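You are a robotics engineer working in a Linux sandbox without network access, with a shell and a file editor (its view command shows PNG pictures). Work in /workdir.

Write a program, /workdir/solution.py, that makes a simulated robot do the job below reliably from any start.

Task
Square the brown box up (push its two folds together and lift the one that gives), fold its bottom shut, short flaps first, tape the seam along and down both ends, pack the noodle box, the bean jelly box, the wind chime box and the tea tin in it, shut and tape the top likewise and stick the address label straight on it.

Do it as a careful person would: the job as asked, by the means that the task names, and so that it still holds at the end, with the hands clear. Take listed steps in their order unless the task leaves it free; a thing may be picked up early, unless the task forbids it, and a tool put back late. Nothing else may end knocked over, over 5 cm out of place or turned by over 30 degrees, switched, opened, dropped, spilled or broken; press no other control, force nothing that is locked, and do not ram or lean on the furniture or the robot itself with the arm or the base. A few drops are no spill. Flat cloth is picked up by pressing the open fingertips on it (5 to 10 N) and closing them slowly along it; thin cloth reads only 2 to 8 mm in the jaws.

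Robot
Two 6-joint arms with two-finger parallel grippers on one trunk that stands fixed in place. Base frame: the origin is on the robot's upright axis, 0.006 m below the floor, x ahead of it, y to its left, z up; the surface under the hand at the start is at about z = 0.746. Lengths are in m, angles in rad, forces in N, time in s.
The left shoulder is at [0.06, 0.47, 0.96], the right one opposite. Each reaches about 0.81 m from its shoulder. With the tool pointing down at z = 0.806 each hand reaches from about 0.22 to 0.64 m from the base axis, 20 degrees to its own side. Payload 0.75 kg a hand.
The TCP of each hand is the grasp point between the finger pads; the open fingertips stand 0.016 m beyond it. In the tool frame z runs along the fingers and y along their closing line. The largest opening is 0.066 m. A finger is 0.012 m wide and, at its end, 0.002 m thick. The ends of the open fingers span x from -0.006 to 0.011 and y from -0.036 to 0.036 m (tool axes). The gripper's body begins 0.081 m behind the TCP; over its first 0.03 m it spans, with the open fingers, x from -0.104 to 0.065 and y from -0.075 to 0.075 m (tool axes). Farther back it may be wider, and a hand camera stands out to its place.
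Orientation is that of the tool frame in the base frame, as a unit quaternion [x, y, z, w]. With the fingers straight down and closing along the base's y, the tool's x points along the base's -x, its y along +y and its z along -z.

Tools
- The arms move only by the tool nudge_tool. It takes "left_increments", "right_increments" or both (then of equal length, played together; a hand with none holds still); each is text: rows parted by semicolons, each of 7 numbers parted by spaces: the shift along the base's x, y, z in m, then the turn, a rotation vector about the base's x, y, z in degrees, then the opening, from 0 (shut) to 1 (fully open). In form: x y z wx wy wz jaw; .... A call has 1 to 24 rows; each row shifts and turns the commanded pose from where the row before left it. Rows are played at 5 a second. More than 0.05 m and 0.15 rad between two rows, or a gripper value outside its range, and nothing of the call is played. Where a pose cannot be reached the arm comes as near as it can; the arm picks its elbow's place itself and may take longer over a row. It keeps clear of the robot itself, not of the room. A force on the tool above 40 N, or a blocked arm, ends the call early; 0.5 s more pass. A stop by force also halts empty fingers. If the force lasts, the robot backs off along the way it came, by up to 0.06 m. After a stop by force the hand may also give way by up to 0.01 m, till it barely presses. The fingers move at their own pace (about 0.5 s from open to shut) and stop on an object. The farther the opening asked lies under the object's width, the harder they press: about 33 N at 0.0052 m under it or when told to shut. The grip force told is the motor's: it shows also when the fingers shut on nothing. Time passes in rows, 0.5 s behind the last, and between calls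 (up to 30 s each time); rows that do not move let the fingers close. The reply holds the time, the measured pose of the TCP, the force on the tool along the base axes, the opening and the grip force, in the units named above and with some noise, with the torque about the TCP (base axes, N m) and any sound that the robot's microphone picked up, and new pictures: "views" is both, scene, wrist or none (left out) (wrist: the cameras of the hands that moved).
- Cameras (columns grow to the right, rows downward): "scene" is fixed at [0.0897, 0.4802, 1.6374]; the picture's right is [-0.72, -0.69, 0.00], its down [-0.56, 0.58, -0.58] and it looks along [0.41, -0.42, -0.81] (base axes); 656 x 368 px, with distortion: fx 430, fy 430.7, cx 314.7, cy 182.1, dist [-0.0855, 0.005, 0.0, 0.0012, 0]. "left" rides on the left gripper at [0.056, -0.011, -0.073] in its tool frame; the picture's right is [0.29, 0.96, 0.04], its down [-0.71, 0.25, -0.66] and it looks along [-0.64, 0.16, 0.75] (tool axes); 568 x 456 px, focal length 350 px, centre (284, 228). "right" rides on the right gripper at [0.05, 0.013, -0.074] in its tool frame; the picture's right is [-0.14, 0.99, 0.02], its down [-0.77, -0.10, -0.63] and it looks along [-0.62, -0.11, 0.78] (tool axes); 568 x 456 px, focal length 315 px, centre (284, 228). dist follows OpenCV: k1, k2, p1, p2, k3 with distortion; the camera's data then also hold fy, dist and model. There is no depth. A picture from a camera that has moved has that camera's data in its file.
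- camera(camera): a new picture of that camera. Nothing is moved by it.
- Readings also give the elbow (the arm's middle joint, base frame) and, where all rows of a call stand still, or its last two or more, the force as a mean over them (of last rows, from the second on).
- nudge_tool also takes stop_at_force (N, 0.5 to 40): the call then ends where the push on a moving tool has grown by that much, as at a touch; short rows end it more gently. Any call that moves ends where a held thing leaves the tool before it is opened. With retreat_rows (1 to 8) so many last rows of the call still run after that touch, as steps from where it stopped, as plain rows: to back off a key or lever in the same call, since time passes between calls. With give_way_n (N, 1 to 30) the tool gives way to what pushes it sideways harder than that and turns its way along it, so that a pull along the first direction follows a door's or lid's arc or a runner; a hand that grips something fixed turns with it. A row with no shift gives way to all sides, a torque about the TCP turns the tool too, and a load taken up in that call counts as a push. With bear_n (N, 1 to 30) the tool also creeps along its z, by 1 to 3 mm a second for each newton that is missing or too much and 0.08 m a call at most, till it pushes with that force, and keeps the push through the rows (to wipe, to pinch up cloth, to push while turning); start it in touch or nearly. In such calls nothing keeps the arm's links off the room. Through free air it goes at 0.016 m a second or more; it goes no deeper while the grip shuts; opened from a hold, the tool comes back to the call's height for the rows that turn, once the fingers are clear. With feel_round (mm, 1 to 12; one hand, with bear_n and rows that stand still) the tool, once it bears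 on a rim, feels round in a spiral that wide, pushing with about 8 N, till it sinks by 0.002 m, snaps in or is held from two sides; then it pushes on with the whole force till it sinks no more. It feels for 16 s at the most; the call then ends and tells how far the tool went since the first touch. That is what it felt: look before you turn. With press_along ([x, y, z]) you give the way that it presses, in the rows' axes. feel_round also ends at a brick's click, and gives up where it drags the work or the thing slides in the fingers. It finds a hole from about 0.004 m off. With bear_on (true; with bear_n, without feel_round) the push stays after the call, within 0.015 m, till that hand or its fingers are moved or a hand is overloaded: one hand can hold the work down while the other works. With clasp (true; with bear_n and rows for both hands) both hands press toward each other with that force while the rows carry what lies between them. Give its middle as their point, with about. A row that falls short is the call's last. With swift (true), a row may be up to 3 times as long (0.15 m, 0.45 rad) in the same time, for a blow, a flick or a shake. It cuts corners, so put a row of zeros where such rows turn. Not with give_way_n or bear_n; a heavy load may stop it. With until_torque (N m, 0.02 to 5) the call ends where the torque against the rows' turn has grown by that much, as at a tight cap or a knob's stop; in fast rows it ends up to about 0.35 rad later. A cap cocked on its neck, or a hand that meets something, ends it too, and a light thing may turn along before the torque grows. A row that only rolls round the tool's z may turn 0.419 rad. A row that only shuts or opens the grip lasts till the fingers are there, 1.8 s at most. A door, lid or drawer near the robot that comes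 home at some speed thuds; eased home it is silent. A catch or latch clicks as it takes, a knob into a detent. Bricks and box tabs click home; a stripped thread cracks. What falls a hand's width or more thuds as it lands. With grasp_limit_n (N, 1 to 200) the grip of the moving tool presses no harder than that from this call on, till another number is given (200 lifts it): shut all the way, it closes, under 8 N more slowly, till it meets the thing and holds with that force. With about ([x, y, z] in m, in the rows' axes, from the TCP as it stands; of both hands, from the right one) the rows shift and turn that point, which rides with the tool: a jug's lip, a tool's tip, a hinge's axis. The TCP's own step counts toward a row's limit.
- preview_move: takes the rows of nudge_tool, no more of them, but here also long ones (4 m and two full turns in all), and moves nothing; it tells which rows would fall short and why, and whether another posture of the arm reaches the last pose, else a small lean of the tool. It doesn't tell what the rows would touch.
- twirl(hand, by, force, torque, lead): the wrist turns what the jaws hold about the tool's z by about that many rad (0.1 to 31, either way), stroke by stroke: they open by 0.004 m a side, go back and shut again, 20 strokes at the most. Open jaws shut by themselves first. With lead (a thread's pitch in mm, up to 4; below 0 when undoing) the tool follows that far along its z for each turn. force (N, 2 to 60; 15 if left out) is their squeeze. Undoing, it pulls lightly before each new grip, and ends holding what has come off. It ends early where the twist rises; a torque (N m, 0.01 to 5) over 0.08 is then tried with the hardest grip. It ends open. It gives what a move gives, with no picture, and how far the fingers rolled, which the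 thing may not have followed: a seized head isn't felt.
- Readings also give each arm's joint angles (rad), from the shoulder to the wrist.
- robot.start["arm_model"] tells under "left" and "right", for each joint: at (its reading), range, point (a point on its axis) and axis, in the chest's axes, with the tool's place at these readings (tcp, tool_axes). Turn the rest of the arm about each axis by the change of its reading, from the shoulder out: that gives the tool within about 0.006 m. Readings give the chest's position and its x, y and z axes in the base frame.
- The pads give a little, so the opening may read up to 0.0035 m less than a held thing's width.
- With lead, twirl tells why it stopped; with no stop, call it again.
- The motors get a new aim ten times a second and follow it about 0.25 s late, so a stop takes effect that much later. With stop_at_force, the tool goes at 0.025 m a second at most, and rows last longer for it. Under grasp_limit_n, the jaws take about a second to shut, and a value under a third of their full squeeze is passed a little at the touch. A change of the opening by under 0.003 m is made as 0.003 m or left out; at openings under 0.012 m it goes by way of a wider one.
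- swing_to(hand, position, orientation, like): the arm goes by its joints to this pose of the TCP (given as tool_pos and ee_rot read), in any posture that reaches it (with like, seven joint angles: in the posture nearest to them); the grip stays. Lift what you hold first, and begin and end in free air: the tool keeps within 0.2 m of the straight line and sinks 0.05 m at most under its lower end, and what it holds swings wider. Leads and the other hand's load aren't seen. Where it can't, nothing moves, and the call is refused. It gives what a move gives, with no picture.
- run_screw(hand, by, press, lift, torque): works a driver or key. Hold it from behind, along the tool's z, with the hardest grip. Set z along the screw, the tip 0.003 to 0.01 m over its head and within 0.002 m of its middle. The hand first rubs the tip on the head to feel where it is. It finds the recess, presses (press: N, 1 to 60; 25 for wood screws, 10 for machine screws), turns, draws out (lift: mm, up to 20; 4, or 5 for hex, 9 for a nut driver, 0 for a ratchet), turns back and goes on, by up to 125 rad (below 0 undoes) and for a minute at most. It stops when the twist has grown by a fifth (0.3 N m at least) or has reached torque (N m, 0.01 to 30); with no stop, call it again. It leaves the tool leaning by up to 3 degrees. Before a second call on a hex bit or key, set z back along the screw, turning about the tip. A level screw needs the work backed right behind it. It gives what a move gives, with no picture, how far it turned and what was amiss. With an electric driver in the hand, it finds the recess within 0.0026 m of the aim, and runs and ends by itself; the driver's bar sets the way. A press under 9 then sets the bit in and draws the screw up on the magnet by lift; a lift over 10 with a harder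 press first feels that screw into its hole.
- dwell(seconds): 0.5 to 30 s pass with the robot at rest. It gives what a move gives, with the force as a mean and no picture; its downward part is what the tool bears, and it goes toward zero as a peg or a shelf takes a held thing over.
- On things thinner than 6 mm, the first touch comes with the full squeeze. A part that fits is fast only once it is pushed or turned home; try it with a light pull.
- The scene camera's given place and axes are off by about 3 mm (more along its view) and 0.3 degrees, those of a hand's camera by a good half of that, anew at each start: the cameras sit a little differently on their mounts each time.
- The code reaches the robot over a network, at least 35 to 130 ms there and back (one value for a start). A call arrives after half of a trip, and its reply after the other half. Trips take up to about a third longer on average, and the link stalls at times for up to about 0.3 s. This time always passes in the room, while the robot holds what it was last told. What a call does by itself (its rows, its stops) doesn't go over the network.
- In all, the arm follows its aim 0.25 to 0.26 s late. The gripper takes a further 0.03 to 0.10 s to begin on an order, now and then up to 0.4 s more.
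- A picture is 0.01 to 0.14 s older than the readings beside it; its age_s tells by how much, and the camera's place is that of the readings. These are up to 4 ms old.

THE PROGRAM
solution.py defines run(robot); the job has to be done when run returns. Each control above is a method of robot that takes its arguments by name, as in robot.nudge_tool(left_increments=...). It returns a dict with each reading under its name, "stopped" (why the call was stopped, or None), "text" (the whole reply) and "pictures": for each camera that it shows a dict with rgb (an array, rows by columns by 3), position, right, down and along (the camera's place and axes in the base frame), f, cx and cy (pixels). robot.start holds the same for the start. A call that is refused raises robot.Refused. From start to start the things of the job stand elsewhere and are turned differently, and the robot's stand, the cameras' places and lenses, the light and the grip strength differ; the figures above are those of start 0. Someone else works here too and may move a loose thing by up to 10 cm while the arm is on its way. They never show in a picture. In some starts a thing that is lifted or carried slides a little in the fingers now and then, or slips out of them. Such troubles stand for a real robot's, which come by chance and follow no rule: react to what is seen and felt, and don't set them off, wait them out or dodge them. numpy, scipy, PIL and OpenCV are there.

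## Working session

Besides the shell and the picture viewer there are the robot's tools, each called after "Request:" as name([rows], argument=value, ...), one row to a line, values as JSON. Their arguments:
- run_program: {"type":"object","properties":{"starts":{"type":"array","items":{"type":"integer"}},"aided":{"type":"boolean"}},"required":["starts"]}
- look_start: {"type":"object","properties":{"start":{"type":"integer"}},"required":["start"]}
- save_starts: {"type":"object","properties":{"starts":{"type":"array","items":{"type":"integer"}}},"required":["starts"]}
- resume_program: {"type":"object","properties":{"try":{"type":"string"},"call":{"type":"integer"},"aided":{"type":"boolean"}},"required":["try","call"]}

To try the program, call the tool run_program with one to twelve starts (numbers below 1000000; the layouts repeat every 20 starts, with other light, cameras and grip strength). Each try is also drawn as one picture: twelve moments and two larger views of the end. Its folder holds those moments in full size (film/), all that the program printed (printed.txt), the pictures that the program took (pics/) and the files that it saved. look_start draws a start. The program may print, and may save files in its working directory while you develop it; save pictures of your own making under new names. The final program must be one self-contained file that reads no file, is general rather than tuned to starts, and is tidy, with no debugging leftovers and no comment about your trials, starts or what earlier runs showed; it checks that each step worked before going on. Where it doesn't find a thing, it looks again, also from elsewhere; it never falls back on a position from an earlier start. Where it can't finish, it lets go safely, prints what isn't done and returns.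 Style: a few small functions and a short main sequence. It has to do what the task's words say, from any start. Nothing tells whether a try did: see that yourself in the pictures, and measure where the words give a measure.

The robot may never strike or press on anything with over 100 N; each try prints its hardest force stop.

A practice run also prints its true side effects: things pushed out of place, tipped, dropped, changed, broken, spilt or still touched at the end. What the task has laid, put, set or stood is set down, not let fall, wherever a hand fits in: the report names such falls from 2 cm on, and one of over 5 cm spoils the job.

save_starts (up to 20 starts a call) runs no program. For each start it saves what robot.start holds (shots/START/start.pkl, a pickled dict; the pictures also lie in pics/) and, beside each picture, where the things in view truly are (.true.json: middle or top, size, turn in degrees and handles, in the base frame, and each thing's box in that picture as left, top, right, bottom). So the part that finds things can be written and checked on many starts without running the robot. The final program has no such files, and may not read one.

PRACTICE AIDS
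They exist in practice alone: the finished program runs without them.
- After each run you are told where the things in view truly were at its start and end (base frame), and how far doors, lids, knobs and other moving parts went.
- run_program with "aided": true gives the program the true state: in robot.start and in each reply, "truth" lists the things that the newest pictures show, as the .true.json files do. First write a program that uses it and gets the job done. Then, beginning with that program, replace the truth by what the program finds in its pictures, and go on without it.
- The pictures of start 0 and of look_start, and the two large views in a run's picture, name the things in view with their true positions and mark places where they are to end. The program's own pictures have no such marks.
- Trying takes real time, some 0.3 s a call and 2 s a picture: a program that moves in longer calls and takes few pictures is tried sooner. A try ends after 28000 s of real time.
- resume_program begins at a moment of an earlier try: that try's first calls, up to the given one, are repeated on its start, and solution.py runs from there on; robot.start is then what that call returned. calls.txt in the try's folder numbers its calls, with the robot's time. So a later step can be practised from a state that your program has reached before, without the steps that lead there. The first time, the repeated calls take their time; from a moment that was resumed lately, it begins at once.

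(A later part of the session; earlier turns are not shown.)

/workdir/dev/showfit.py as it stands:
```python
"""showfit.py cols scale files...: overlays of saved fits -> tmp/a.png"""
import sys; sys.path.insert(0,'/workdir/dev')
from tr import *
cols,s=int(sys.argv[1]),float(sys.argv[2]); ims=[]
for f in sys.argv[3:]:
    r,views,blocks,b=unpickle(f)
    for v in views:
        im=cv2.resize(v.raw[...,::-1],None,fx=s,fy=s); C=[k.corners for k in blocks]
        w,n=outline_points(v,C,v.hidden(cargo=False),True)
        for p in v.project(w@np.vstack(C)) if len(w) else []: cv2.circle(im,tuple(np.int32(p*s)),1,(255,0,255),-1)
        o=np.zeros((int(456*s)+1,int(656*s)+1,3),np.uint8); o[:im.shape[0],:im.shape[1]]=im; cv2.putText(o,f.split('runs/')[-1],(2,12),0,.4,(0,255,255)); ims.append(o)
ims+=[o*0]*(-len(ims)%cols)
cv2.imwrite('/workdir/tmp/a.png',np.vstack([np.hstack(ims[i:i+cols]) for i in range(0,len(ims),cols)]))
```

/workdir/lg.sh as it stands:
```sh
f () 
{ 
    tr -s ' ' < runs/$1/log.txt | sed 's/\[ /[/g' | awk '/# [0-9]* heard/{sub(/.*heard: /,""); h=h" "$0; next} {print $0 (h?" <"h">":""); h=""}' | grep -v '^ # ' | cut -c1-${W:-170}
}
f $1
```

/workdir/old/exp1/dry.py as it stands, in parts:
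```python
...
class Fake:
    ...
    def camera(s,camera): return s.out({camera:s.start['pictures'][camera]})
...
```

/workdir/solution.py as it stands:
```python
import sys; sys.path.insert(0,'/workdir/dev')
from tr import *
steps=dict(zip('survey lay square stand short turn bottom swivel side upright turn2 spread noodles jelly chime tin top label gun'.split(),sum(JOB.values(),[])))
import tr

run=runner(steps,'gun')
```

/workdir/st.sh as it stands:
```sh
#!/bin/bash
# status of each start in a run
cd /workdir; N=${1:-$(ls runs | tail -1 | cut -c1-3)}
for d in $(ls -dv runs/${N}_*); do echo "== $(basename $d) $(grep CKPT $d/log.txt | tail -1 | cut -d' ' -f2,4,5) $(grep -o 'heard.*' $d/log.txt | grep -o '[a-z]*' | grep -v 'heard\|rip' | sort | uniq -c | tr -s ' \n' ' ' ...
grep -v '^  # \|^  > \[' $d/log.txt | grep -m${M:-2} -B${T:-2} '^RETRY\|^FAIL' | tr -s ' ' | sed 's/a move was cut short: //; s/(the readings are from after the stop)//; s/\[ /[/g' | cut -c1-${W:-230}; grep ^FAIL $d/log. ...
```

Request:
run_program(starts=[65,62,64,67,68,69], aided=true)

```text
start 65: the program ran to its end; ended at 1423 s after 743 calls; force stops 0; side effects: none; picture: runs/180_start65/film.png
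truly, at the start (base frame, m): brown box middle [0.371, -0.024, 0.744], turned -70.0 degrees; noodle box middle [0.458, 0.28, 0.758], turned 175.0 degrees; brown box inside top [0.329, -0.039, 0.826], turned -70.0 degrees; bean jelly box middle [0.356, 0.148, 0.757], turned -86.0 degrees; wind chime box middle [0.318, 0.316, 0.768], turned -117.0 degrees; tea tin middle [0.279, -0.338, 0.776], turned -95.0 degrees; address label middle [0.564, 0.249, 0.818], turned -120.0 degrees; brown box front bottom flap middle [0.285, -0.055, 0.744], turned to 0.0 degrees (shut 90.0, open 0.0); brown box left wall middle [0.359, 0.009, 0.751], turned to 2.0 degrees (shut 90.0, open 0.0); brown box left bottom flap middle [0.277, -0.021, 0.751], turned to 0.0 degrees (shut 90.0, open 0.0); brown box back wall middle [0.426, -0.174, 0.754], turned to 178.0 degrees (shut 90.0, open 0.0); brown box back bottom flap middle [0.34, -0.205, 0.754], turned to 0.0 degrees (shut 90.0, open 0.0); brown box left top flap middle [0.441, 0.039, 0.751], turned to 0.0 degrees (shut 90.0, open 0.0); brown box front top flap middle [0.457, 0.007, 0.744], turned to 0.0 degrees (shut 90.0, open 0.0); brown box back top flap middle [0.512, -0.143, 0.754], turned to 0.0 degrees (shut 90.0, open 0.0); label feeder middle [0.586, 0.236, 0.78], turned -120.0 degrees
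truly, at the end (base frame, m): brown box middle [0.472, 0.038, 0.795], turned -37.0 degrees; address label middle [0.402, -0.052, 0.847], turned -127.0 degrees; magazine bundle middle [0.512, 0.474, 0.759], turned -85.0 degrees; red tape gun middle [0.498, -0.369, 0.771], turned 49.0 degrees; recycling crate middle [0.552, -0.658, 0.775], turned -93.0 degrees
truly, parts that move: brown box front bottom flap turns from 90 (shut) to 0 (open) degrees: 0 at the start, 0 to 90.3 on the way, 90 at the end; brown box left wall turns from 90 (shut) to 0 (open) degrees: 2 at the start, 2 to 135 on the way, 92.1 at the end; brown box left bottom flap turns from 90 (shut) to 0 (open) degrees: 0 at the start, 0 to 147.3 on the way, 89.7 at the end; brown box back wall turns from 90 (shut) to 0 (open) degrees: 178 at the start, 45 to 178 on the way, 87.9 at the end; brown box back bottom flap turns from 90 (shut) to 0 (open) degrees: 0 at the start, 0 to 90.3 on the way, 90 at the end; brown box left top flap turns from 90 (shut) to 0 (open) degrees: 0 at the start, -65.5 to 105.6 on the way, 89.9 at the end; brown box front top flap turns from 90 (shut) to 0 (open) degrees: 0 at the start, -90.1 to 90.3 on the way, 90.2 at the end; brown box back top flap turns from 90 (shut) to 0 (open) degrees: 0 at the start, -90.1 to 90.5 on the way, 90.2 at the end

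start 62: the program ran to its end; ended at 1610 s after 804 calls; force stops 0; side effects: none; picture: runs/180_start62/film.png
truly, at the start (base frame, m): brown box middle [0.487, -0.015, 0.735], turned -111.0 degrees; noodle box middle [0.429, 0.162, 0.75], turned -95.0 degrees; brown box inside top [0.446, 0.001, 0.817], turned -111.0 degrees; bean jelly box middle [0.382, 0.294, 0.749], turned 29.0 degrees; wind chime box middle [0.638, 0.335, 0.762], turned 141.0 degrees; tea tin middle [0.292, -0.268, 0.768], turned -104.0 degrees; address label middle [0.606, 0.189, 0.808], turned -100.0 degrees; brown box back bottom flap middle [0.345, -0.132, 0.745], turned to 0.0 degrees (shut 90.0, open 0.0); brown box back wall middle [0.431, -0.164, 0.745], turned to 178.0 degrees (shut 90.0, open 0.0); brown box front bottom flap middle [0.402, 0.017, 0.735], turned to 0.0 degrees (shut 90.0, open 0.0); brown box right wall middle [0.418, -0.197, 0.738], turned to 2.0 degrees (shut 90.0, open 0.0); brown box left bottom flap middle [0.418, 0.049, 0.742], turned to 0.0 degrees (shut 90.0, open 0.0); brown box left wall middle [0.5, 0.018, 0.742], turned to 2.0 degrees (shut 90.0, open 0.0); brown box back top flap middle [0.516, -0.197, 0.745], turned to 0.0 degrees (shut 90.0, open 0.0); brown box right top flap middle [0.5, -0.228, 0.738], turned to -0.0 degrees (shut 90.0, open 0.0); brown box front top flap middle [0.573, -0.047, 0.735], turned to 0.0 degrees (shut 90.0, open 0.0)
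truly, at the end (base frame, m): brown box middle [0.476, 0.043, 0.786], turned -37.0 degrees; address label middle [0.4, -0.05, 0.838], turned -127.0 degrees; red tape gun middle [0.499, -0.443, 0.762], turned -30.0 degrees; magazine bundle middle [0.577, 0.485, 0.751], turned -97.0 degrees
truly, parts that move: brown box back bottom flap turns from 90 (shut) to 0 (open) degrees: 0 at the start, 0 to 90.3 on the way, 90 at the end; brown box back wall turns from 90 (shut) to 0 (open) degrees: 178 at the start, 45 to 178 on the way, 87.8 at the end; brown box front bottom flap turns from 90 (shut) to 0 (open) degrees: 0 at the start, 0 to 90.3 on the way, 90 at the end; brown box right wall turns from 90 (shut) to 0 (open) degrees: 2 at the start, 2 to 135 on the way, 92.2 at the end; brown box left bottom flap turns from 90 (shut) to 0 (open) degrees: 0 at the start, 0 to 147.2 on the way, 89.7 at the end; brown box left wall turns from 90 (shut) to 0 (open) degrees: 2 at the start, 2 to 135 on the way, 92.2 at the end; brown box back top flap turns from 90 (shut) to 0 (open) degrees: 0 at the start, -86.7 to 90.4 on the way, 90.2 at the end; brown box right top flap turns from 90 (shut) to 0 (open) degrees: -0 at the start, -65.8 to 102.8 on the way, 89.9 at the end

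start 64: the program ran to its end; ended at 1356 s after 696 calls; force stops 0; side effects: none; picture: runs/180_start64/film.png
truly, at the start (base frame, m): brown box middle [0.475, 0.079, 0.742], turned -94.0 degrees; noodle box middle [0.447, 0.241, 0.756], turned -88.0 degrees; brown box inside top [0.431, 0.082, 0.823], turned -94.0 degrees; bean jelly box middle [0.513, 0.395, 0.755], turned -31.0 degrees; wind chime box middle [0.371, 0.489, 0.767], turned 61.0 degrees; tea tin middle [0.325, -0.253, 0.775], turned -92.0 degrees; address label middle [0.641, 0.298, 0.815], turned -94.0 degrees; brown box back bottom flap middle [0.373, -0.075, 0.751], turned to 0.0 degrees (shut 90.0, open 0.0); brown box front bottom flap middle [0.384, 0.085, 0.742], turned to 0.0 degrees (shut 90.0, open 0.0); brown box back wall middle [0.464, -0.081, 0.751], turned to 178.0 degrees (shut 90.0, open 0.0); brown box left bottom flap middle [0.39, 0.12, 0.748], turned to 0.0 degrees (shut 90.0, open 0.0); brown box right wall middle [0.462, -0.116, 0.744], turned to 2.0 degrees (shut 90.0, open 0.0); brown box left wall middle [0.478, 0.114, 0.748], turned to 2.0 degrees (shut 90.0, open 0.0); brown box back top flap middle [0.555, -0.087, 0.751], turned to 0.0 degrees (shut 90.0, open 0.0); brown box front top flap middle [0.566, 0.072, 0.742], turned to 0.0 degrees (shut 90.0, open 0.0); brown box left top flap middle [0.565, 0.108, 0.748], turned to 0.0 degrees (shut 90.0, open 0.0)
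truly, at the end (base frame, m): brown box middle [0.462, 0.038, 0.792], turned -37.0 degrees; address label middle [0.388, -0.052, 0.845], turned -127.0 degrees; red tape gun middle [0.489, -0.351, 0.769], turned 37.0 degrees
truly, parts that move: brown box back bottom flap turns from 90 (shut) to 0 (open) degrees: 0 at the start, -0.3 to 90.3 on the way, 90 at the end; brown box front bottom flap turns from 90 (shut) to 0 (open) degrees: 0 at the start, -0.7 to 90.3 on the way, 90 at the end; brown box back wall turns from 90 (shut) to 0 (open) degrees: 178 at the start, 45 to 178 on the way, 88 at the end; brown box left bottom flap turns from 90 (shut) to 0 (open) degrees: 0 at the start, 0 to 147.6 on the way, 89.7 at the end; brown box right wall turns from 90 (shut) to 0 (open) degrees: 2 at the start, 2 to 135 on the way, 92 at the end; brown box left wall turns from 90 (shut) to 0 (open) degrees: 2 at the start, 2 to 135 on the way, 92 at the end; brown box back top flap turns from 90 (shut) to 0 (open) degrees: 0 at the start, -85.8 to 90.5 on the way, 90.2 at the end; brown box front top flap turns from 90 (shut) to 0 (open) degrees: 0 at the start, -92.1 to 90.3 on the way, 90.2 at the end

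start 67: the program ran to its end; ended at 1359 s after 706 calls; force stops 0; side effects: none; picture: runs/180_start67/film.png
truly, at the start (base frame, m): brown box middle [0.408, 0.0, 0.734], turned -92.0 degrees; noodle box middle [0.359, 0.19, 0.747], turned -71.0 degrees; brown box inside top [0.363, 0.002, 0.815], turned -92.0 degrees; bean jelly box middle [0.491, 0.348, 0.746], turned 104.0 degrees; wind chime box middle [0.297, 0.438, 0.758], turned -158.0 degrees; tea tin middle [0.269, -0.338, 0.766], turned -99.0 degrees; address label middle [0.567, 0.223, 0.807], turned -92.0 degrees; label feeder middle [0.593, 0.222, 0.769], turned -92.0 degrees; magazine bundle middle [0.509, 0.488, 0.75], turned -93.0 degrees; brown box back bottom flap middle [0.31, -0.156, 0.743], turned to 0.0 degrees (shut 90.0, open 0.0); brown box front bottom flap middle [0.317, 0.003, 0.734], turned to 0.0 degrees (shut 90.0, open 0.0); brown box left bottom flap middle [0.322, 0.038, 0.74], turned to 0.0 degrees (shut 90.0, open 0.0); brown box back wall middle [0.401, -0.16, 0.743], turned to 178.0 degrees (shut 90.0, open 0.0); brown box left wall middle [0.409, 0.035, 0.74], turned to 2.0 degrees (shut 90.0, open 0.0); brown box left top flap middle [0.497, 0.031, 0.74], turned to 0.0 degrees (shut 90.0, open 0.0); brown box back top flap middle [0.493, -0.164, 0.743], turned to 0.0 degrees (shut 90.0, open 0.0)
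truly, at the end (base frame, m): brown box middle [0.467, 0.032, 0.784], turned -37.0 degrees; address label middle [0.394, -0.056, 0.837], turned -127.0 degrees; red tape gun middle [0.437, -0.416, 0.761], turned -6.0 degrees; magazine bundle middle [0.509, 0.488, 0.75], turned -93.0 degrees
truly, parts that move: brown box back bottom flap turns from 90 (shut) to 0 (open) degrees: 0 at the start, 0 to 90.3 on the way, 90 at the end; brown box front bottom flap turns from 90 (shut) to 0 (open) degrees: 0 at the start, 0 to 90.3 on the way, 90 at the end; brown box left bottom flap turns from 90 (shut) to 0 (open) degrees: 0 at the start, 0 to 147.8 on the way, 89.7 at the end; brown box back wall turns from 90 (shut) to 0 (open) degrees: 178 at the start, 45 to 178 on the way, 87.9 at the end; brown box left wall turns from 90 (shut) to 0 (open) degrees: 2 at the start, 2 to 135 on the way, 92.1 at the end; brown box left top flap turns from 90 (shut) to 0 (open) degrees: 0 at the start, -63.6 to 101.6 on the way, 89.9 at the end; brown box back top flap turns from 90 (shut) to 0 (open) degrees: 0 at the start, -88.1 to 90.5 on the way, 90.2 at the end; brown box front top flap turns from 90 (shut) to 0 (open) degrees: 0 at the start, -88.6 to 90.3 on the way, 90.2 at the end

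start 68: the program ran to its end; ended at 1240 s after 630 calls; force stops 2, the hardest at 57 N; side effects: paper crate was pushed out of place; gift gun is still touched; picture: runs/180_start68/film.png
truly, at the start (base frame, m): brown box middle [0.462, 0.032, 0.743], turned -98.0 degrees; noodle box middle [0.468, 0.23, 0.758], turned -99.0 degrees; brown box inside top [0.418, 0.038, 0.825], turned -98.0 degrees; bean jelly box middle [0.416, 0.362, 0.757], turned -86.0 degrees; wind chime box middle [0.558, 0.337, 0.769], turned -15.0 degrees; tea tin middle [0.514, -0.303, 0.775], turned -113.0 degrees; address label middle [0.653, 0.292, 0.816], turned -93.0 degrees; brown box back bottom flap middle [0.35, -0.114, 0.752], turned to 0.0 degrees (shut 90.0, open 0.0); brown box right bottom flap middle [0.348, -0.149, 0.746], turned to -0.0 degrees (shut 90.0, open 0.0); brown box back wall middle [0.44, -0.127, 0.752], turned to 178.0 degrees (shut 90.0, open 0.0); brown box front bottom flap middle [0.372, 0.044, 0.743], turned to 0.0 degrees (shut 90.0, open 0.0); brown box left bottom flap middle [0.381, 0.079, 0.75], turned to 0.0 degrees (shut 90.0, open 0.0); brown box right wall middle [0.435, -0.162, 0.746], turned to 2.0 degrees (shut 90.0, open 0.0); brown box left wall middle [0.467, 0.066, 0.75], turned to 2.0 degrees (shut 90.0, open 0.0); brown box back top flap middle [0.53, -0.14, 0.752], turned to 0.0 degrees (shut 90.0, open 0.0); brown box front top flap middle [0.553, 0.019, 0.743], turned to 0.0 degrees (shut 90.0, open 0.0)
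truly, at the end (base frame, m): address label middle [0.653, 0.292, 0.816], turned -93.0 degrees; brown box front top flap middle [0.463, 0.008, 0.844], turned to 90.3 degrees (shut 90.0, open 0.0); red tape gun middle [0.362, -0.415, 0.903], turned 104.0 degrees; brown box left top flap middle [0.374, 0.019, 0.84], turned to 90.0 degrees (shut 90.0, open 0.0); brown box back top flap middle [0.411, -0.056, 0.844], turned to 90.2 degrees (shut 90.0, open 0.0); brown box right top flap middle [0.5, -0.067, 0.84], turned to 90.0 degrees (shut 90.0, open 0.0); brown box left wall middle [0.342, 0.043, 0.794], turned to 92.0 degrees (shut 90.0, open 0.0); brown box right wall middle [0.532, -0.092, 0.794], turned to 92.0 degrees (shut 90.0, open 0.0); brown box back wall middle [0.387, -0.089, 0.794], turned to 88.0 degrees (shut 90.0, open 0.0); label feeder middle [0.679, 0.291, 0.779], turned -93.0 degrees; recycling crate middle [0.711, -0.545, 0.775], turned -105.0 degrees; box leaflet middle [0.885, -0.011, 0.874], turned -92.0 degrees
truly, parts that move: brown box back bottom flap turns from 90 (shut) to 0 (open) degrees: 0 at the start, 0 to 90.3 on the way, 90 at the end; brown box right bottom flap turns from 90 (shut) to 0 (open) degrees: -0 at the start, -0 to 147.8 on the way, 89.7 at the end; brown box back wall turns from 90 (shut) to 0 (open) degrees: 178 at the start, 45 to 178 on the way, 88 at the end; brown box front bottom flap turns from 90 (shut) to 0 (open) degrees: 0 at the start, -1.4 to 90.3 on the way, 90 at the end; brown box left bottom flap turns from 90 (shut) to 0 (open) degrees: 0 at the start, 0 to 148.1 on the way, 89.7 at the end; brown box right wall turns from 90 (shut) to 0 (open) degrees: 2 at the start, 2 to 135 on the way, 92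 at the end; brown box left wall turns from 90 (shut) to 0 (open) degrees: 2 at the start, 2 to 135 on the way, 92 at the end; brown box back top flap turns from 90 (shut) to 0 (open) degrees: 0 at the start, -86.9 to 90.5 on the way, 90.2 at the end

start 69: the program ran to its end; ended at 1677 s after 873 calls; force stops 0; side effects: none; picture: runs/180_start69/film.png
truly, at the start (base frame, m): brown box middle [0.471, 0.068, 0.745], turned -103.0 degrees; noodle box middle [0.431, 0.241, 0.76], turned -92.0 degrees; brown box inside top [0.428, 0.078, 0.827], turned -103.0 degrees; bean jelly box middle [0.362, 0.366, 0.759], turned -171.0 degrees; wind chime box middle [0.464, 0.392, 0.771], turned -46.0 degrees; tea tin middle [0.458, -0.26, 0.777], turned -97.0 degrees; address label middle [0.59, 0.338, 0.819], turned -82.0 degrees; brown box back bottom flap middle [0.347, -0.068, 0.755], turned to 0.0 degrees (shut 90.0, open 0.0); brown box right bottom flap middle [0.343, -0.103, 0.748], turned to -0.0 degrees (shut 90.0, open 0.0); brown box left bottom flap middle [0.394, 0.121, 0.752], turned to 0.0 degrees (shut 90.0, open 0.0); brown box back wall middle [0.436, -0.088, 0.755], turned to 178.0 degrees (shut 90.0, open 0.0); brown box front bottom flap middle [0.382, 0.088, 0.745], turned to 0.0 degrees (shut 90.0, open 0.0); brown box right wall middle [0.428, -0.123, 0.748], turned to 2.0 degrees (shut 90.0, open 0.0); brown box left wall middle [0.479, 0.102, 0.752], turned to 2.0 degrees (shut 90.0, open 0.0); label feeder middle [0.616, 0.341, 0.781], turned -82.0 degrees; brown box back top flap middle [0.525, -0.108, 0.755], turned to 0.0 degrees (shut 90.0, open 0.0)
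truly, at the end (base frame, m): brown box middle [0.483, 0.039, 0.796], turned -38.0 degrees; address label middle [0.406, -0.051, 0.849], turned -127.0 degrees; magazine bundle middle [0.504, 0.567, 0.762], turned -78.0 degrees
truly, parts that move: brown box back bottom flap turns from 90 (shut) to 0 (open) degrees: 0 at the start, 0 to 90.3 on the way, 90 at the end; brown box right bottom flap turns from 90 (shut) to 0 (open) degrees: -0 at the start, -0 to 141.7 on the way, 89.7 at the end; brown box left bottom flap turns from 90 (shut) to 0 (open) degrees: 0 at the start, 0 to 149.2 on the way, 89.7 at the end; brown box back wall turns from 90 (shut) to 0 (open) degrees: 178 at the start, 45 to 178 on the way, 87.9 at the end; brown box front bottom flap turns from 90 (shut) to 0 (open) degrees: 0 at the start, -1.2 to 90.3 on the way, 90 at the end; brown box right wall turns from 90 (shut) to 0 (open) degrees: 2 at the start, 2 to 135 on the way, 92.1 at the end; brown box left wall turns from 90 (shut) to 0 (open) degrees: 2 at the start, 2 to 135 on the way, 92.1 at the end; brown box back top flap turns from 90 (shut) to 0 (open) degrees: 0 at the start, -87.7 to 90.5 on the way, 90.2 at the end
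```

```bash
cd /workdir; T=4 M=3 ./st.sh 180; W=200 ./lg.sh 180_start68 | tail -42
```

```text
== 180_start62 gun 796 t=1598  2 snap  !2
== 180_start64 gun 688 t=1342  2 snap  !0
== 180_start65 gun 735 t=1412  2 snap  !0
== 180_start67 gun 698 t=1348  2 snap  !0
== 180_start68 shut2 568 t=1090  2 snap  !2
 hold [50, 48, 50] [5. -1.1 1. -0.2 -2.6 -0.7]
 > landed 0.0068
 > hold [-0.001 -0.001 -0.001]
 ! 623 stopped in row 15 (right hand): the force on the tool passed its limit at 46 N ; the comma
RETRY 623 Blocked('stopped in row 15 (right hand): the force on the tool passed its limi seal_top:10>tape_seam:178>put_gun:60>go:345>move:342>play:330>call:301
 ! 630 stopped in row 7 (right hand): the force on the tool passed its limit at 57 N ; the comman
FAIL Blocked('stopped in row 7 (right hand): the force on the tool passed its limit at 57 N ; the commanded pose is now the measured one') persist:53>withdraw:29>put_back:19>put_gun:60>go:345>move:342>play:330>call:301
FAIL Blocked('a move was cut short: stopped in row 7 (right hand): the force on the tool passed its 
== 180_start69 gun 865 t=1666  2 snap  !3
CKPT side 180_start69 406 t=804
 box [51, 52, 58, 48, 65, 63, 58, 67] moved [-4. 3.] -0 c=88 [-34 2 -33 1] err [3. -2. 4.] -0.1 c=92 b[90 90 90 90] t[-36 1 -34 -1]
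CKPT upright 180_start69 442 t=884
 ! 450 out of reach
RETRY 450 OutOfReach('out of reach') turn_aslant:233>take_by_flaps:211>advance:255>move:342>play:330>call:301
CKPT spread 180_start68 400 t=798
 locate noodle [-1 0 0] 0.94 near
 close noodle [-4 -1 0] z2 [94] change [-2.9 -0.3]
 width -0.4
 close noodle [6 -7 0] z7 [54] change [8.3 -0.7]
 box [85] moved [0. -0.] -0 c=88 [-35 -54 -36 -51] err [-2. -3. 4.] -0.4 c=92 b[90 90 90 90] t[-35 -51 -35 -53]
CKPT noodles 180_start68 438 t=859
 locate jelly [-1 0 -1] 0.90 near
 close jelly [0 0 -1] z2 [88] change [1.3 -0.3]
 width +3.7
 close jelly [-3 -1 -1] z3 [79] change [3.9 -2.1]
 box [85] moved [-0. 0.] -0 c=88 [-35 -54 -36 -51] err [-3. -2. 4.] -0.5 c=92 b[90 90 90 90] t[-35 -51 -35 -53]
CKPT jelly 180_start68 474 t=915
 locate chime [-2 -1 0] 0.94 near
 plan left 0.88 open=0.066 spin=0 pitc=10 roll=0 alon=0 (card 7@4 strain 0.87@3/5 d=0.565 q=[0.9 0.9 0.9 -0.2 1.3 1.9]; gap 21@4)
 close chime [-1 0 -1] z2 [94] change [0.7 0.1]
 width -0.4
 close chime [-3 0 -1] z9 [73] change [1.1 -0.1]
 box [84, 84] moved [-0. -0.] 0 c=88 [-35 -54 -36 -51] err [-3. -2. 4.] -0.4 c=92 b[90 90 90 90] t[-35 -51 -35 -53]
CKPT chime 180_start68 508 t=971
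 locate tea [-5 -2 0] 0.77 near
 plan right 0.94 open=0.0614 spin=0 pitc=25 roll=12 alon=0 (card 5@4 strain 0.57@3/5 d=0.543 q=[0.8 0.8 1.1 0.1 0.8 -0.2]; gap 16@4)
 close tea [-6 -2 0] z2 [84] change [-0.6 -0.1]
 width +1.4
 close tea [-3 -3 0] z3 [37] change [6.1 -3.5]
 box [84, 84] moved [0. -0.] 0 c=88 [-35 -54 -36 -51] err [-3. -2. 4.] -0.4 c=92 b[90 90 90 90] t[-35 -51 -35 -53]
CKPT tin 180_start68 544 t=1033
 > hold [-0.001 -0.001 -0. ]
 box [90] moved [2. -0.] 1 c=88 [90 90 90 90] err [-3. -3. 4.] -0.1 c=92 b[90 90 90 90] t[90 90 90 90]
CKPT shut2 180_start68 568 t=1090
 locate tape [-5 -2 0] 0.73 near
 close tape [-4 -2 1] z2 [71] change [1.1 0.5]
 width +3.4
 hold [74, 72, 27] [-1. 0.6 -1.9 -0.8 -2.6 -0.4]
 hold [61, 48, 20] [-2.4 -1.3 2. 0. -1.5 -0.1]
 hold [50, 48, 50] [5. -1.1 1. -0.2 -2.6 -0.7] < rip, rip>
 > landed 0.0068 < rip>
 > hold [-0.001 -0.001 -0.001] < rip rip>
 ! 623 a move was cut short: stopped in row 15 (right hand): the force on the tool passed its limit at 46 N (the readings are from after the stop); the comma
RETRY 623 Blocked('a move was cut short: stopped in row 15 (right hand): the force on the tool passed its limi seal_top:10>tape_seam:178>put_gun:60>go:345>move:342>play:330>call:301
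 ! 630 a move was cut short: stopped in row 7 (right hand): the force on the tool passed its limit at 57 N (the readings are from after the stop); the comman
FAIL Blocked('a move was cut short: stopped in row 7 (right hand): the force on the tool passed its limit at 57 N (the readings are from after the stop); the commanded pose is now the measured one') p
```

View /workdir/runs/180_start68/film.png

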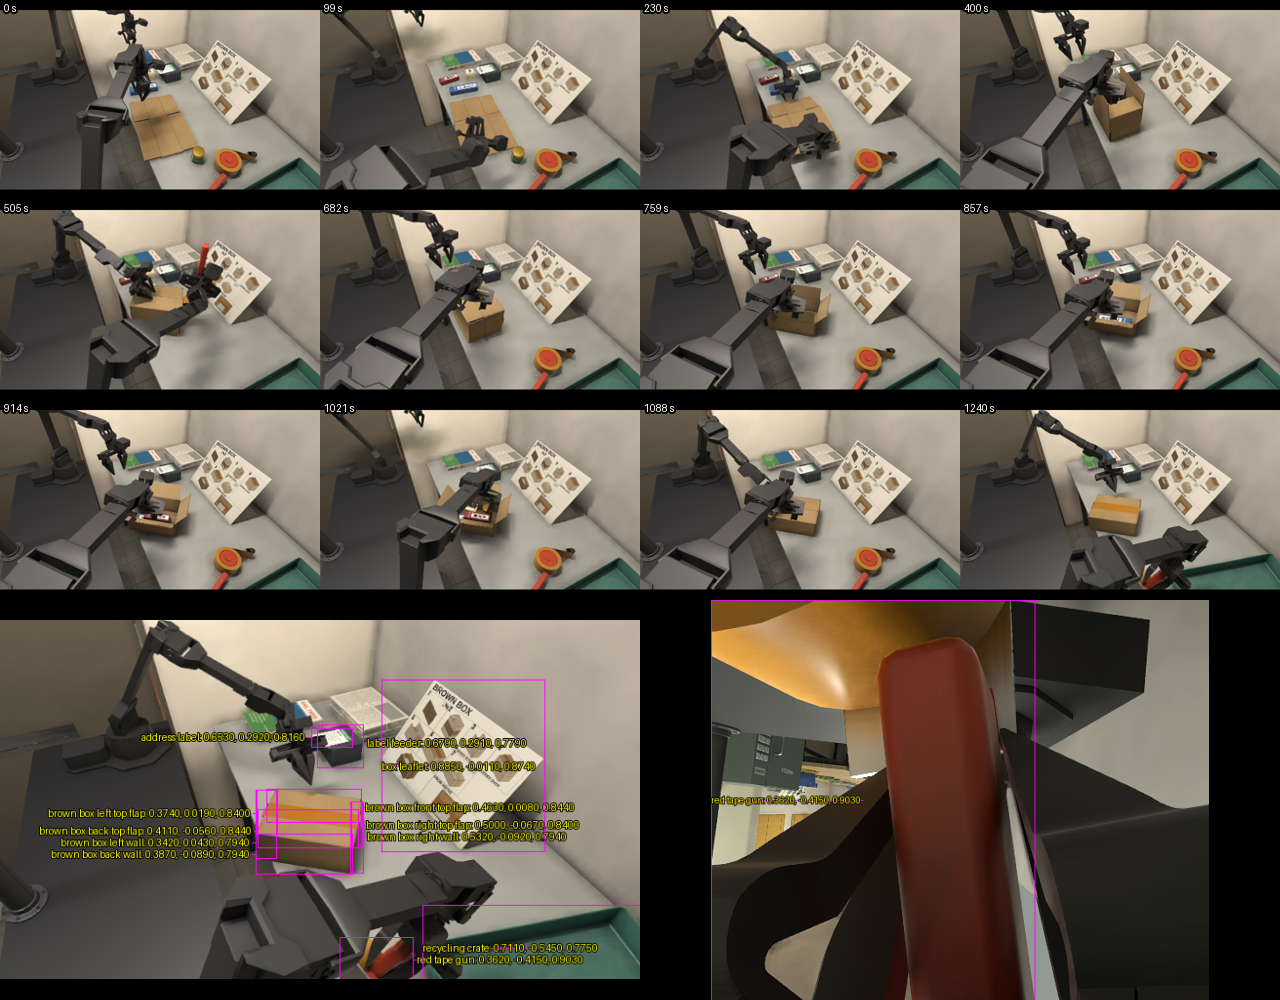

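```bash
cd /workdir && ls runs/180_start68 | head -20; ls runs/180_start68/pics | tail -14; ls runs/180_start68/film; sed -n '595,632p' runs/180_start68/calls.txt | cut -c1-160; grep -n "# 6[0-3]" runs/180_start68/log.txt | cut -c1-200; cat dev/lab.py | head -90
```

```text
calls.txt
film
film.png
fit_073_cal.pkl
fit_081_tea.pkl
fit_086_close.pkl
fit_119_box.pkl
fit_145_box.pkl
fit_170_box.pkl
fit_186_box.pkl
fit_202_box.pkl
fit_220_box.pkl
fit_233_box.pkl
fit_241_tape.pkl
fit_245_close.pkl
fit_254_hold.pkl
fit_259_hold.pkl
fit_266_hold.pkl
fit_300_tape.pkl
fit_308_box.pkl
624_right.json
624_right.png
630_right.json
630_right.png
639_right.json
639_right.png
642_right.json
642_right.png
644_left.json
644_left.png
650_right.json
650_right.png
652_left.json
652_left.png
00_0s.png
01_99s.png
02_230s.png
03_400s.png
04_505s.png
05_682s.png
06_759s.png
07_857s.png
08_914s.png
09_1021s.png
10_1088s.png
11_1240s.png
595 1139.1 s nudge_tool
596 1143.5 s nudge_tool
597 1146.7 s nudge_tool
598 1147.7 s dwell
599 1147.8 s camera
600 1148.9 s dwell
601 1148.9 s camera
602 1151.6 s nudge_tool
603 1153.2 s nudge_tool
604 1155.0 s nudge_tool
605 1155.9 s nudge_tool
606 1157.5 s nudge_tool
607 1161.5 s nudge_tool
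608 1163.4 s nudge_tool
609 1167.5 s nudge_tool
610 1171.4 s nudge_tool
611 1175.2 s nudge_tool
612 1180.0 s nudge_tool
613 1184.2 s nudge_tool
614 1186.2 s nudge_tool
615 1190.3 s nudge_tool
616 1194.3 s nudge_tool
617 1195.7 s nudge_tool
618 1200.6 s nudge_tool
619 1205.4 s nudge_tool
620 1210.0 s nudge_tool
621 1213.9 s nudge_tool
622 1217.5 s nudge_tool
623 1221.1 s nudge_tool
624 1221.9 s swing_to
625 1223.5 s nudge_tool
626 1226.8 s nudge_tool
627 1229.8 s nudge_tool
628 1234.4 s nudge_tool
629 1238.2 s nudge_tool
630 1240.0 s nudge_tool
101:  # 603 heard: rip
103:  # 604 heard: rip
104:  # 605 heard: rip
106:  # 609 heard: rip, rip
107:  # 610 heard: rip, rip, rip
108:  # 611 heard: rip, rip
109:  # 613 heard: rip, rip
110:  # 614 heard: rip
111:  # 616 heard: snap
112:  # 623 stopped in row 15 (right hand): the force on the tool passed its limit at 46 N (the readings are from after the stop); the commanded pose is now the measured one
115:  # 630 stopped in row 7 (right hand): the force on the tool passed its limit at 57 N (the readings are from after the stop); the commanded pose is now the measured one
"""Development helpers: loads src/*.py into this namespace, logs, truth."""
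import glob, pickle, sys, traceback
for _f in sorted(glob.glob('/workdir/src/*.py')):
    exec(compile(open(_f).read(), _f, 'exec'))
np.set_printoptions(precision=3, suppress=True, linewidth=200)
_log = None; DRY = False
def log(*a):
    global _log
    if _log is None: _log = open('log.txt', 'a')
    print(*a, file=_log, flush=True)
STD = ('clock','left_','right_','chest','left joints','right joints')
class Spy:
    """Counts calls and logs anything unusual in replies."""
    def __init__(s, robot, n=0): s._r = robot; s.n = n; s.start = robot.start; s.Refused = robot.Refused; s.truth = {}
    def __getattr__(s, name):
        def call(**kw):
            s.n += 1
            r = getattr(s._r, name)(**kw)
            extra = [l for l in r['text'].split('\n') if not l.startswith(STD+('stops so far',)) and l != 'taken']
            if 'left_torque' in r: print(s.n,r['clock'],*[v for a in('left','right') for k in('_joint angles','_contact_force','_torque') for v in r[a+k]],file=open('readings.txt','a'))
            if extra: log('  #', s.n, *extra)
            if r['pictures'] and 'truth' in r: s.fresh = {t['name']: t for t in r['truth']}; s.truth.update(s.fresh)
            return r
        return call
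def box_state(spy, cams=('scene',)):
    T = {}
    for c in cams: spy.camera(camera=c); T.update(spy.fresh)
    s = ' '.join(''.join(w[0] for w in n.split()[2:]) + '=%.0f' % t['now'] for n, t in sorted(T.items(), key=lambda k: k[0].split()[::-1]) if 'now' in t)
    b = T.get('brown box'); i = T.get('brown box inside')
    return f"[{spy.n}] {s} | " + (f"{b['centre']} {b['yaw']} {b['tilt']}" if b else '') + (f" in {i['top']} {i['yaw']}" if i else '')
def err(arm): return ((arm.at - arm.aim)[:3, 3] * 1000).round(1)
def ortho(v, T, xr, yr, res=0.0004, grid=0.02):
    """Picture resampled on the xy plane of pose T, x to the right and y up, with a grid."""
    xs = np.arange(*xr, res); ys = np.arange(*yr, res)[::-1]
    G = np.stack([*np.meshgrid(xs, ys), np.zeros((len(ys), len(xs)))], -1)
    im = np.nan_to_num(v.sample(v.project(apply(T, G)))).astype(np.uint8)[..., ::-1].copy()
    if grid:
        o = im.copy()
        for g in np.arange(np.ceil(xr[0]/grid), xr[1]/grid) * grid:
            c = int((g - xr[0]) / res); cv2.line(o, (c, 0), (c, len(ys)), (0, 255, 0) if abs(g) > 1e-6 else (0, 0, 255))
        for g in np.arange(np.ceil(yr[0]/grid), yr[1]/grid) * grid:
            r = int((ys[0] - g) / res); cv2.line(o, (0, r), (len(xs), r), (0, 255, 0) if abs(g) > 1e-6 else (0, 0, 255))
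        im = cv2.addWeighted(im, 0.7, o, 0.3, 0)
        for g in np.arange(np.ceil(xr[0]/grid), xr[1]/grid) * grid: cv2.putText(im, '%d' % round(g*1000), (int((g - xr[0]) / res) + 1, 10), 0, 0.35, (0, 0, 255))
        for g in np.arange(np.ceil(yr[0]/grid), yr[1]/grid) * grid: cv2.putText(im, '%d' % round(g*1000), (1, int((ys[0] - g) / res) - 1), 0, 0.35, (0, 0, 255))
    return im
import os
KINDS={k.name:k for k in (NOODLES,JELLY,CHIME,TIN,GUN,LABEL)}
class _P(pickle.Pickler):
    def persistent_id(s,o): return o.name if isinstance(o,Kind) else 'robot' if isinstance(o,Spy) else None
def unpickle(f,spy=None):
    u=pickle.Unpickler(open(f,'rb')); u.persistent_load=lambda n:KINDS.get(n,spy); return u.load()
def dump(o,f): _P(open(f,'wb')).dump(o)
def save(b, name):
    """Checkpoint: resume with resume_program(try, call=n)."""
    spy = b.robot; r = b.call('dwell',seconds=0.5)
    print(name, os.path.basename(os.getcwd()), spy.n, key(r), file=open('/workdir/ckpt/index.txt', 'a'))
    dump((b, spy.n, spy.truth, name), '/workdir/ckpt/%s.pkl' % key(r))
    log('CKPT', name, os.path.basename(os.getcwd()), spy.n, 't=%.0f'%r['clock'])
def key(r): return '%.1f_%.4f_%.4f_%.4f' % (r['clock'], sum(r['left_tool_pos']), sum(r['right_tool_pos']), sum(r['left_joint angles'])+sum(r['right_joint angles']))
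def load(robot):
    k = vec(*map(float, key(robot.start).split('_')))
    f = min(glob.glob('/workdir/ckpt/*.pkl'), key=lambda f: norm((vec(*map(float, os.path.basename(f)[:-4].split('_'))) - k) * (0.0001, 1, 1, .3)))
    spy=Spy(robot); b, spy.n, spy.truth, name = unpickle(f,spy)
    if norm(k-vec(*map(float, os.path.basename(f)[:-4].split('_'))))>.01: log('loaded', f, key(robot.start))
    for a in b.arms: a.read(robot.start)
    return b, name
def guard(f):
    def run(robot):
        try: f(robot)
        except Exception as e: log('FAIL',repr(e)[:200],'>'.join(f'{x.name}:{x.lineno}' for x in traceback.extract_tb(e.__traceback__) if '/src/' in x.filename or not isinstance(e,Trouble)))
    return run
def thing(spy,name):
    t=spy.truth.get(name,{}); return {k:t[k] for k in ('centre','yaw','tilt','handles','size') if k in t}
ROLLER0=vec(.1415,-.0505,.029)
def true_gun_in_hand(spy,R):
    """tool pose in the gun frame"""
    spy.camera(camera='right'); t=spy.truth['red tape gun']; c,h=apply(inv(R.at),[t['centre'],t['handles'][0]])
    x=unit((c-h)*(1,0,1)); T=pose((c[0],0.017,c[2]),np.column_stack([x,Y,np.cross(x,Y)]))@shift(0,0,-.029)
    return inv(T)
def true_flat(spy,name,cam='scene'):
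    spy.camera(camera=cam); t=spy.truth[name]; return level(*t['centre'][:2],t['foot_top_z'][0],t['yaw'])
def true_box(spy,cams=('scene',)):
    """frame: x left->right wall, y front->back, z toward the bottom flaps; returns T, a"""
    T={}
    for c in dict.fromkeys(cams+('left','right')):
        if c in cams or sum('brown box' in n for n in T)<5: spy.camera(camera=c); T.update(spy.fresh)
    if sum('brown box' in n for n in T)<3: return BASE,np.nan
    walls={k:T['brown box %s wall'%k] for k in ('left','right','back') if 'brown box %s wall'%k in T}
    a=np.mean([180-w['now'] if k=='back' else w['now'] for k,w in walls.items()]) if walls else 90
```

```bash
cd /workdir && ls runs/180_start68/fit_*hold.pkl; python3 dev/showfit.py 4 0.6 $(ls runs/180_start68/fit_*hold.pkl | tail -2); awk '$1>=586 && $1<=630 {printf "%d q[%.2f %.2f %.2f %.2f %.2f %.2f] F[%.0f %.0f %.0f] T[%.2f %.2f %.2f]\n",$1,$16,$17,$19,$20,$21,$22,$23,$24,$25,$26,$27,$28}' runs/180_start68/readings.txt | tail -28
```

```text
runs/180_start68/fit_254_hold.pkl
runs/180_start68/fit_259_hold.pkl
runs/180_start68/fit_266_hold.pkl
runs/180_start68/fit_589_hold.pkl
runs/180_start68/fit_594_hold.pkl
runs/180_start68/fit_601_hold.pkl
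603 q[0.50 0.35 1.82 -0.70 -0.70 0.56] F[1 0 10] T[0.02 0.26 0.04]
604 q[0.55 0.32 1.86 -0.62 -0.68 0.51] F[14 6 -2] T[0.31 -0.19 0.16]
605 q[0.58 0.31 1.88 -0.57 -0.68 0.48] F[13 6 -2] T[0.36 -0.09 0.14]
606 q[0.58 0.31 1.88 -0.57 -0.68 0.47] F[13 6 -1] T[0.33 -0.05 0.10]
607 q[0.58 0.31 1.88 -0.57 -0.68 0.47] F[13 6 -2] T[0.33 -0.06 0.10]
608 q[0.58 0.31 1.88 -0.57 -0.68 0.47] F[13 6 -1] T[0.39 -0.06 0.11]
609 q[0.83 0.25 1.97 -0.12 -0.62 -0.02] F[11 8 -3] T[0.20 -0.20 0.02]
610 q[1.11 0.28 1.95 0.37 -0.67 -0.64] F[-3 -12 7] T[-0.37 -0.28 0.09]
611 q[1.34 0.38 1.85 0.72 -0.76 -1.15] F[-1 -12 4] T[-0.43 -0.21 0.21]
612 q[1.52 0.63 1.72 0.81 -0.95 -1.53] F[-1 -10 2] T[-0.14 0.50 0.11]
613 q[1.49 0.68 1.74 0.74 -0.99 -1.78] F[-6 -9 5] T[0.11 0.95 -0.02]
614 q[1.49 0.60 1.75 0.78 -0.94 -1.82] F[-2 18 -15] T[0.89 0.53 -0.10]
615 q[1.50 0.50 1.72 0.88 -0.84 -1.48] F[0 18 -12] T[0.30 -0.11 -0.10]
616 q[1.44 0.30 1.68 1.01 -0.64 -1.39] F[-1 3 -13] T[0.20 0.11 -0.25]
617 q[1.44 0.30 1.68 1.01 -0.64 -1.39] F[-2 2 -12] T[0.20 0.08 -0.30]
618 q[0.85 0.09 1.65 -0.20 -0.63 0.78] F[1 2 -12] T[0.11 -0.15 0.06]
619 q[0.30 -0.10 1.61 -1.37 -0.63 2.86] F[2 1 -12] T[-0.08 -0.19 -0.02]
620 q[0.29 -0.10 1.61 -1.37 1.56 2.88] F[-0 -1 -11] T[-0.17 0.17 0.25]
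621 q[0.07 0.40 1.59 0.02 1.95 2.89] F[-9 -2 1] T[-0.62 -0.63 -0.24]
622 q[0.07 0.54 1.54 0.03 1.52 2.86] F[-15 -1 1] T[-0.22 0.16 0.05]
623 q[0.07 0.66 1.37 0.04 1.05 2.85] F[-6 -1 -2] T[-0.11 -0.44 -0.04]
624 q[0.07 0.64 1.36 0.04 1.07 2.85] F[-0 0 -10] T[-0.14 -0.15 0.01]
625 q[0.07 0.60 1.33 0.03 1.15 2.85] F[-1 1 -12] T[-0.08 -0.20 0.04]
626 q[0.19 0.23 1.47 -0.68 0.23 2.86] F[20 5 -1] T[-0.19 0.44 -0.21]
627 q[0.30 -0.10 1.60 -1.37 -0.62 2.87] F[17 6 1] T[-0.17 0.09 -0.26]
628 q[0.30 -0.11 1.62 -1.38 1.57 2.87] F[7 2 -6] T[-0.04 0.15 0.23]
629 q[0.07 0.39 1.60 0.02 1.96 2.86] F[-15 -1 -5] T[-0.17 -0.40 0.02]
630 q[0.07 0.40 1.63 0.03 1.93 2.85] F[-2 -1 3] T[0.01 -0.12 0.03]
```

View /workdir/tmp/a.png

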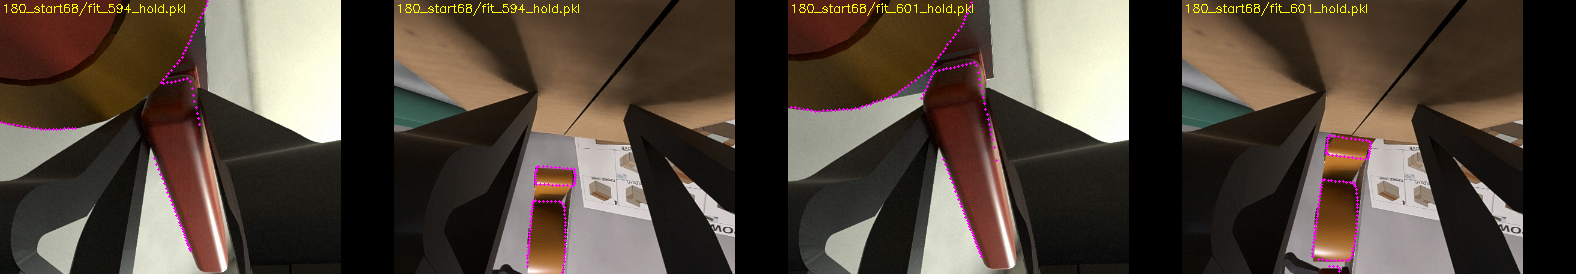

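```bash
cd /workdir && cat > dev/peek.py <<'E'
import numpy as np
from scipy.spatial.transform import Rotation
def run(robot):
    for c in ('right','scene','left'):
        r=robot.camera(camera=c)
        for t in r['truth']:
            if 'gun' in t['name'] or 'crate' in t['name']:
                R=Rotation.from_quat(r['right_ee_rot']).as_matrix(); p=np.array(r['right_tool_pos'])
                print(c,{k:t[k] for k in ('name','centre','yaw','tilt','handles','size') if k in t}, 'in hand',((np.array([t['centre']]+t.get('handles',[]))-p)@R).round(3).tolist())
    print(r['right_gripper_width'],r['right_grasp_force'])
E
cp dev/peek.py solution.py
```

```text
(no output)
```

Request:
resume_program(try="180_start68", call=617, aided=true)

```text
start 68: the program crashed; ended at 1196 s after 1 calls; force stops 0; side effects: gift gun is still touched; picture: runs/181_start68/film.png
truly, at the start (base frame, m): brown box middle [0.462, 0.032, 0.743], turned -98.0 degrees; noodle box middle [0.468, 0.23, 0.758], turned -99.0 degrees; brown box inside top [0.418, 0.038, 0.825], turned -98.0 degrees; bean jelly box middle [0.416, 0.362, 0.757], turned -86.0 degrees; wind chime box middle [0.558, 0.337, 0.769], turned -15.0 degrees; tea tin middle [0.514, -0.303, 0.775], turned -113.0 degrees; address label middle [0.653, 0.292, 0.816], turned -93.0 degrees; brown box back bottom flap middle [0.35, -0.114, 0.752], turned to 0.0 degrees (shut 90.0, open 0.0); brown box right bottom flap middle [0.348, -0.149, 0.746], turned to -0.0 degrees (shut 90.0, open 0.0); brown box back wall middle [0.44, -0.127, 0.752], turned to 178.0 degrees (shut 90.0, open 0.0); brown box front bottom flap middle [0.372, 0.044, 0.743], turned to 0.0 degrees (shut 90.0, open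 0.0); brown box left bottom flap middle [0.381, 0.079, 0.75], turned to 0.0 degrees (shut 90.0, open 0.0); brown box right wall middle [0.435, -0.162, 0.746], turned to 2.0 degrees (shut 90.0, open 0.0); brown box left wall middle [0.467, 0.066, 0.75], turned to 2.0 degrees (shut 90.0, open 0.0); brown box back top flap middle [0.53, -0.14, 0.752], turned to 0.0 degrees (shut 90.0, open 0.0); brown box front top flap middle [0.553, 0.019, 0.743], turned to 0.0 degrees (shut 90.0, open 0.0)
truly, at the end (base frame, m): brown box middle [0.487, 0.041, 0.794], turned -35.0 degrees; noodle box middle [0.425, -0.043, 0.765], turned 55.0 degrees; bean jelly box middle [0.438, -0.05, 0.797], turned -126.0 degrees; wind chime box middle [0.437, 0.027, 0.776], turned 54.0 degrees; address label middle [0.653, 0.292, 0.816], turned -93.0 degrees; brown box front top flap middle [0.463, 0.008, 0.844], turned to 90.3 degrees (shut 90.0, open 0.0); red tape gun middle [0.265, 0.1, 1.064], turned -41.0 degrees; brown box left top flap middle [0.374, 0.019, 0.84], turned to 90.0 degrees (shut 90.0, open 0.0); brown box back top flap middle [0.411, -0.056, 0.844], turned to 90.2 degrees (shut 90.0, open 0.0); brown box right top flap middle [0.5, -0.067, 0.84], turned to 90.0 degrees (shut 90.0, open 0.0); brown box left wall middle [0.342, 0.043, 0.794], turned to 92.0 degrees (shut 90.0, open 0.0); brown box right wall middle [0.532, -0.092, 0.794], turned to 92.0 degrees (shut 90.0, open 0.0); brown box back wall middle [0.387, -0.089, 0.794], turned to 88.0 degrees (shut 90.0, open 0.0); label feeder middle [0.679, 0.291, 0.779], turned -93.0 degrees; box leaflet middle [0.885, -0.011, 0.874], turned -92.0 degrees
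truly, parts that move: brown box back bottom flap turns from 90 (shut) to 0 (open) degrees: 0 at the start, 0 to 90.3 on the way, 90 at the end; brown box right bottom flap turns from 90 (shut) to 0 (open) degrees: -0 at the start, -0 to 147.8 on the way, 89.7 at the end; brown box back wall turns from 90 (shut) to 0 (open) degrees: 178 at the start, 45 to 178 on the way, 88 at the end; brown box front bottom flap turns from 90 (shut) to 0 (open) degrees: 0 at the start, -1.4 to 90.3 on the way, 90 at the end; brown box left bottom flap turns from 90 (shut) to 0 (open) degrees: 0 at the start, 0 to 148.1 on the way, 89.7 at the end; brown box right wall turns from 90 (shut) to 0 (open) degrees: 2 at the start, 2 to 135 on the way, 92 at the end; brown box left wall turns from 90 (shut) to 0 (open) degrees: 2 at the start, 2 to 135 on the way, 92 at the end; brown box back top flap turns from 90 (shut) to 0 (open) degrees: 0 at the start, -86.9 to 90.5 on the way, 90.2 at the end
Traceback (most recent call last):
  File "solution.py", line 8, in run
    R=Rotation.from_quat(r['right_ee_rot']).as_matrix(); p=np.array(r['right_tool_pos'])
                         ~^^^^^^^^^^^^^^^^
KeyError: 'right_ee_rot'
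```

Request:
resume_program(try="180_start68", call=622, aided=true)

```text
start 68: the program crashed; ended at 1218 s after 1 calls; force stops 0; side effects: paper crate was pushed out of place; gift gun is still touched; picture: runs/182_start68/film.png
truly, at the start (base frame, m): brown box middle [0.462, 0.032, 0.743], turned -98.0 degrees; noodle box middle [0.468, 0.23, 0.758], turned -99.0 degrees; brown box inside top [0.418, 0.038, 0.825], turned -98.0 degrees; bean jelly box middle [0.416, 0.362, 0.757], turned -86.0 degrees; wind chime box middle [0.558, 0.337, 0.769], turned -15.0 degrees; tea tin middle [0.514, -0.303, 0.775], turned -113.0 degrees; address label middle [0.653, 0.292, 0.816], turned -93.0 degrees; brown box back bottom flap middle [0.35, -0.114, 0.752], turned to 0.0 degrees (shut 90.0, open 0.0); brown box right bottom flap middle [0.348, -0.149, 0.746], turned to -0.0 degrees (shut 90.0, open 0.0); brown box back wall middle [0.44, -0.127, 0.752], turned to 178.0 degrees (shut 90.0, open 0.0); brown box front bottom flap middle [0.372, 0.044, 0.743], turned to 0.0 degrees (shut 90.0, open 0.0); brown box left bottom flap middle [0.381, 0.079, 0.75], turned to 0.0 degrees (shut 90.0, open 0.0); brown box right wall middle [0.435, -0.162, 0.746], turned to 2.0 degrees (shut 90.0, open 0.0); brown box left wall middle [0.467, 0.066, 0.75], turned to 2.0 degrees (shut 90.0, open 0.0); brown box back top flap middle [0.53, -0.14, 0.752], turned to 0.0 degrees (shut 90.0, open 0.0); brown box front top flap middle [0.553, 0.019, 0.743], turned to 0.0 degrees (shut 90.0, open 0.0)
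truly, at the end (base frame, m): brown box middle [0.487, 0.041, 0.794], turned -35.0 degrees; address label middle [0.653, 0.292, 0.816], turned -93.0 degrees; brown box front top flap middle [0.463, 0.008, 0.844], turned to 90.3 degrees (shut 90.0, open 0.0); red tape gun middle [0.472, -0.408, 0.852], turned 20.0 degrees; brown box left top flap middle [0.374, 0.019, 0.84], turned to 90.0 degrees (shut 90.0, open 0.0); brown box back top flap middle [0.411, -0.056, 0.844], turned to 90.2 degrees (shut 90.0, open 0.0); brown box right top flap middle [0.5, -0.067, 0.84], turned to 90.0 degrees (shut 90.0, open 0.0); brown box left wall middle [0.342, 0.043, 0.794], turned to 92.0 degrees (shut 90.0, open 0.0); brown box right wall middle [0.532, -0.092, 0.794], turned to 92.0 degrees (shut 90.0, open 0.0); brown box back wall middle [0.387, -0.089, 0.794], turned to 88.0 degrees (shut 90.0, open 0.0); recycling crate middle [0.685, -0.54, 0.775], turned -103.0 degrees; label feeder middle [0.679, 0.291, 0.779], turned -93.0 degrees; box leaflet middle [0.885, -0.011, 0.874], turned -92.0 degrees
truly, parts that move: brown box back bottom flap turns from 90 (shut) to 0 (open) degrees: 0 at the start, 0 to 0 on the way, 0 at the end; brown box right bottom flap turns from 90 (shut) to 0 (open) degrees: -0 at the start, -0 to -0 on the way, -0 at the end; brown box back wall turns from 90 (shut) to 0 (open) degrees: 178 at the start, 88 to 178 on the way, 88 at the end; brown box front bottom flap turns from 90 (shut) to 0 (open) degrees: 0 at the start, 0 to 0 on the way, 0 at the end; brown box left bottom flap turns from 90 (shut) to 0 (open) degrees: 0 at the start, 0 to 0 on the way, 0 at the end; brown box right wall turns from 90 (shut) to 0 (open) degrees: 2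 at the start, 2 to 92 on the way, 92 at the end; brown box left wall turns from 90 (shut) to 0 (open) degrees: 2 at the start, 2 to 92 on the way, 92 at the end; brown box back top flap turns from 90 (shut) to 0 (open) degrees: 0 at the start, 0 to 90.2 on the way, 90.2 at the end
Traceback (most recent call last):
  File "solution.py", line 8, in run
    R=Rotation.from_quat(r['right_ee_rot']).as_matrix(); p=np.array(r['right_tool_pos'])
                         ~^^^^^^^^^^^^^^^^
KeyError: 'right_ee_rot'
```

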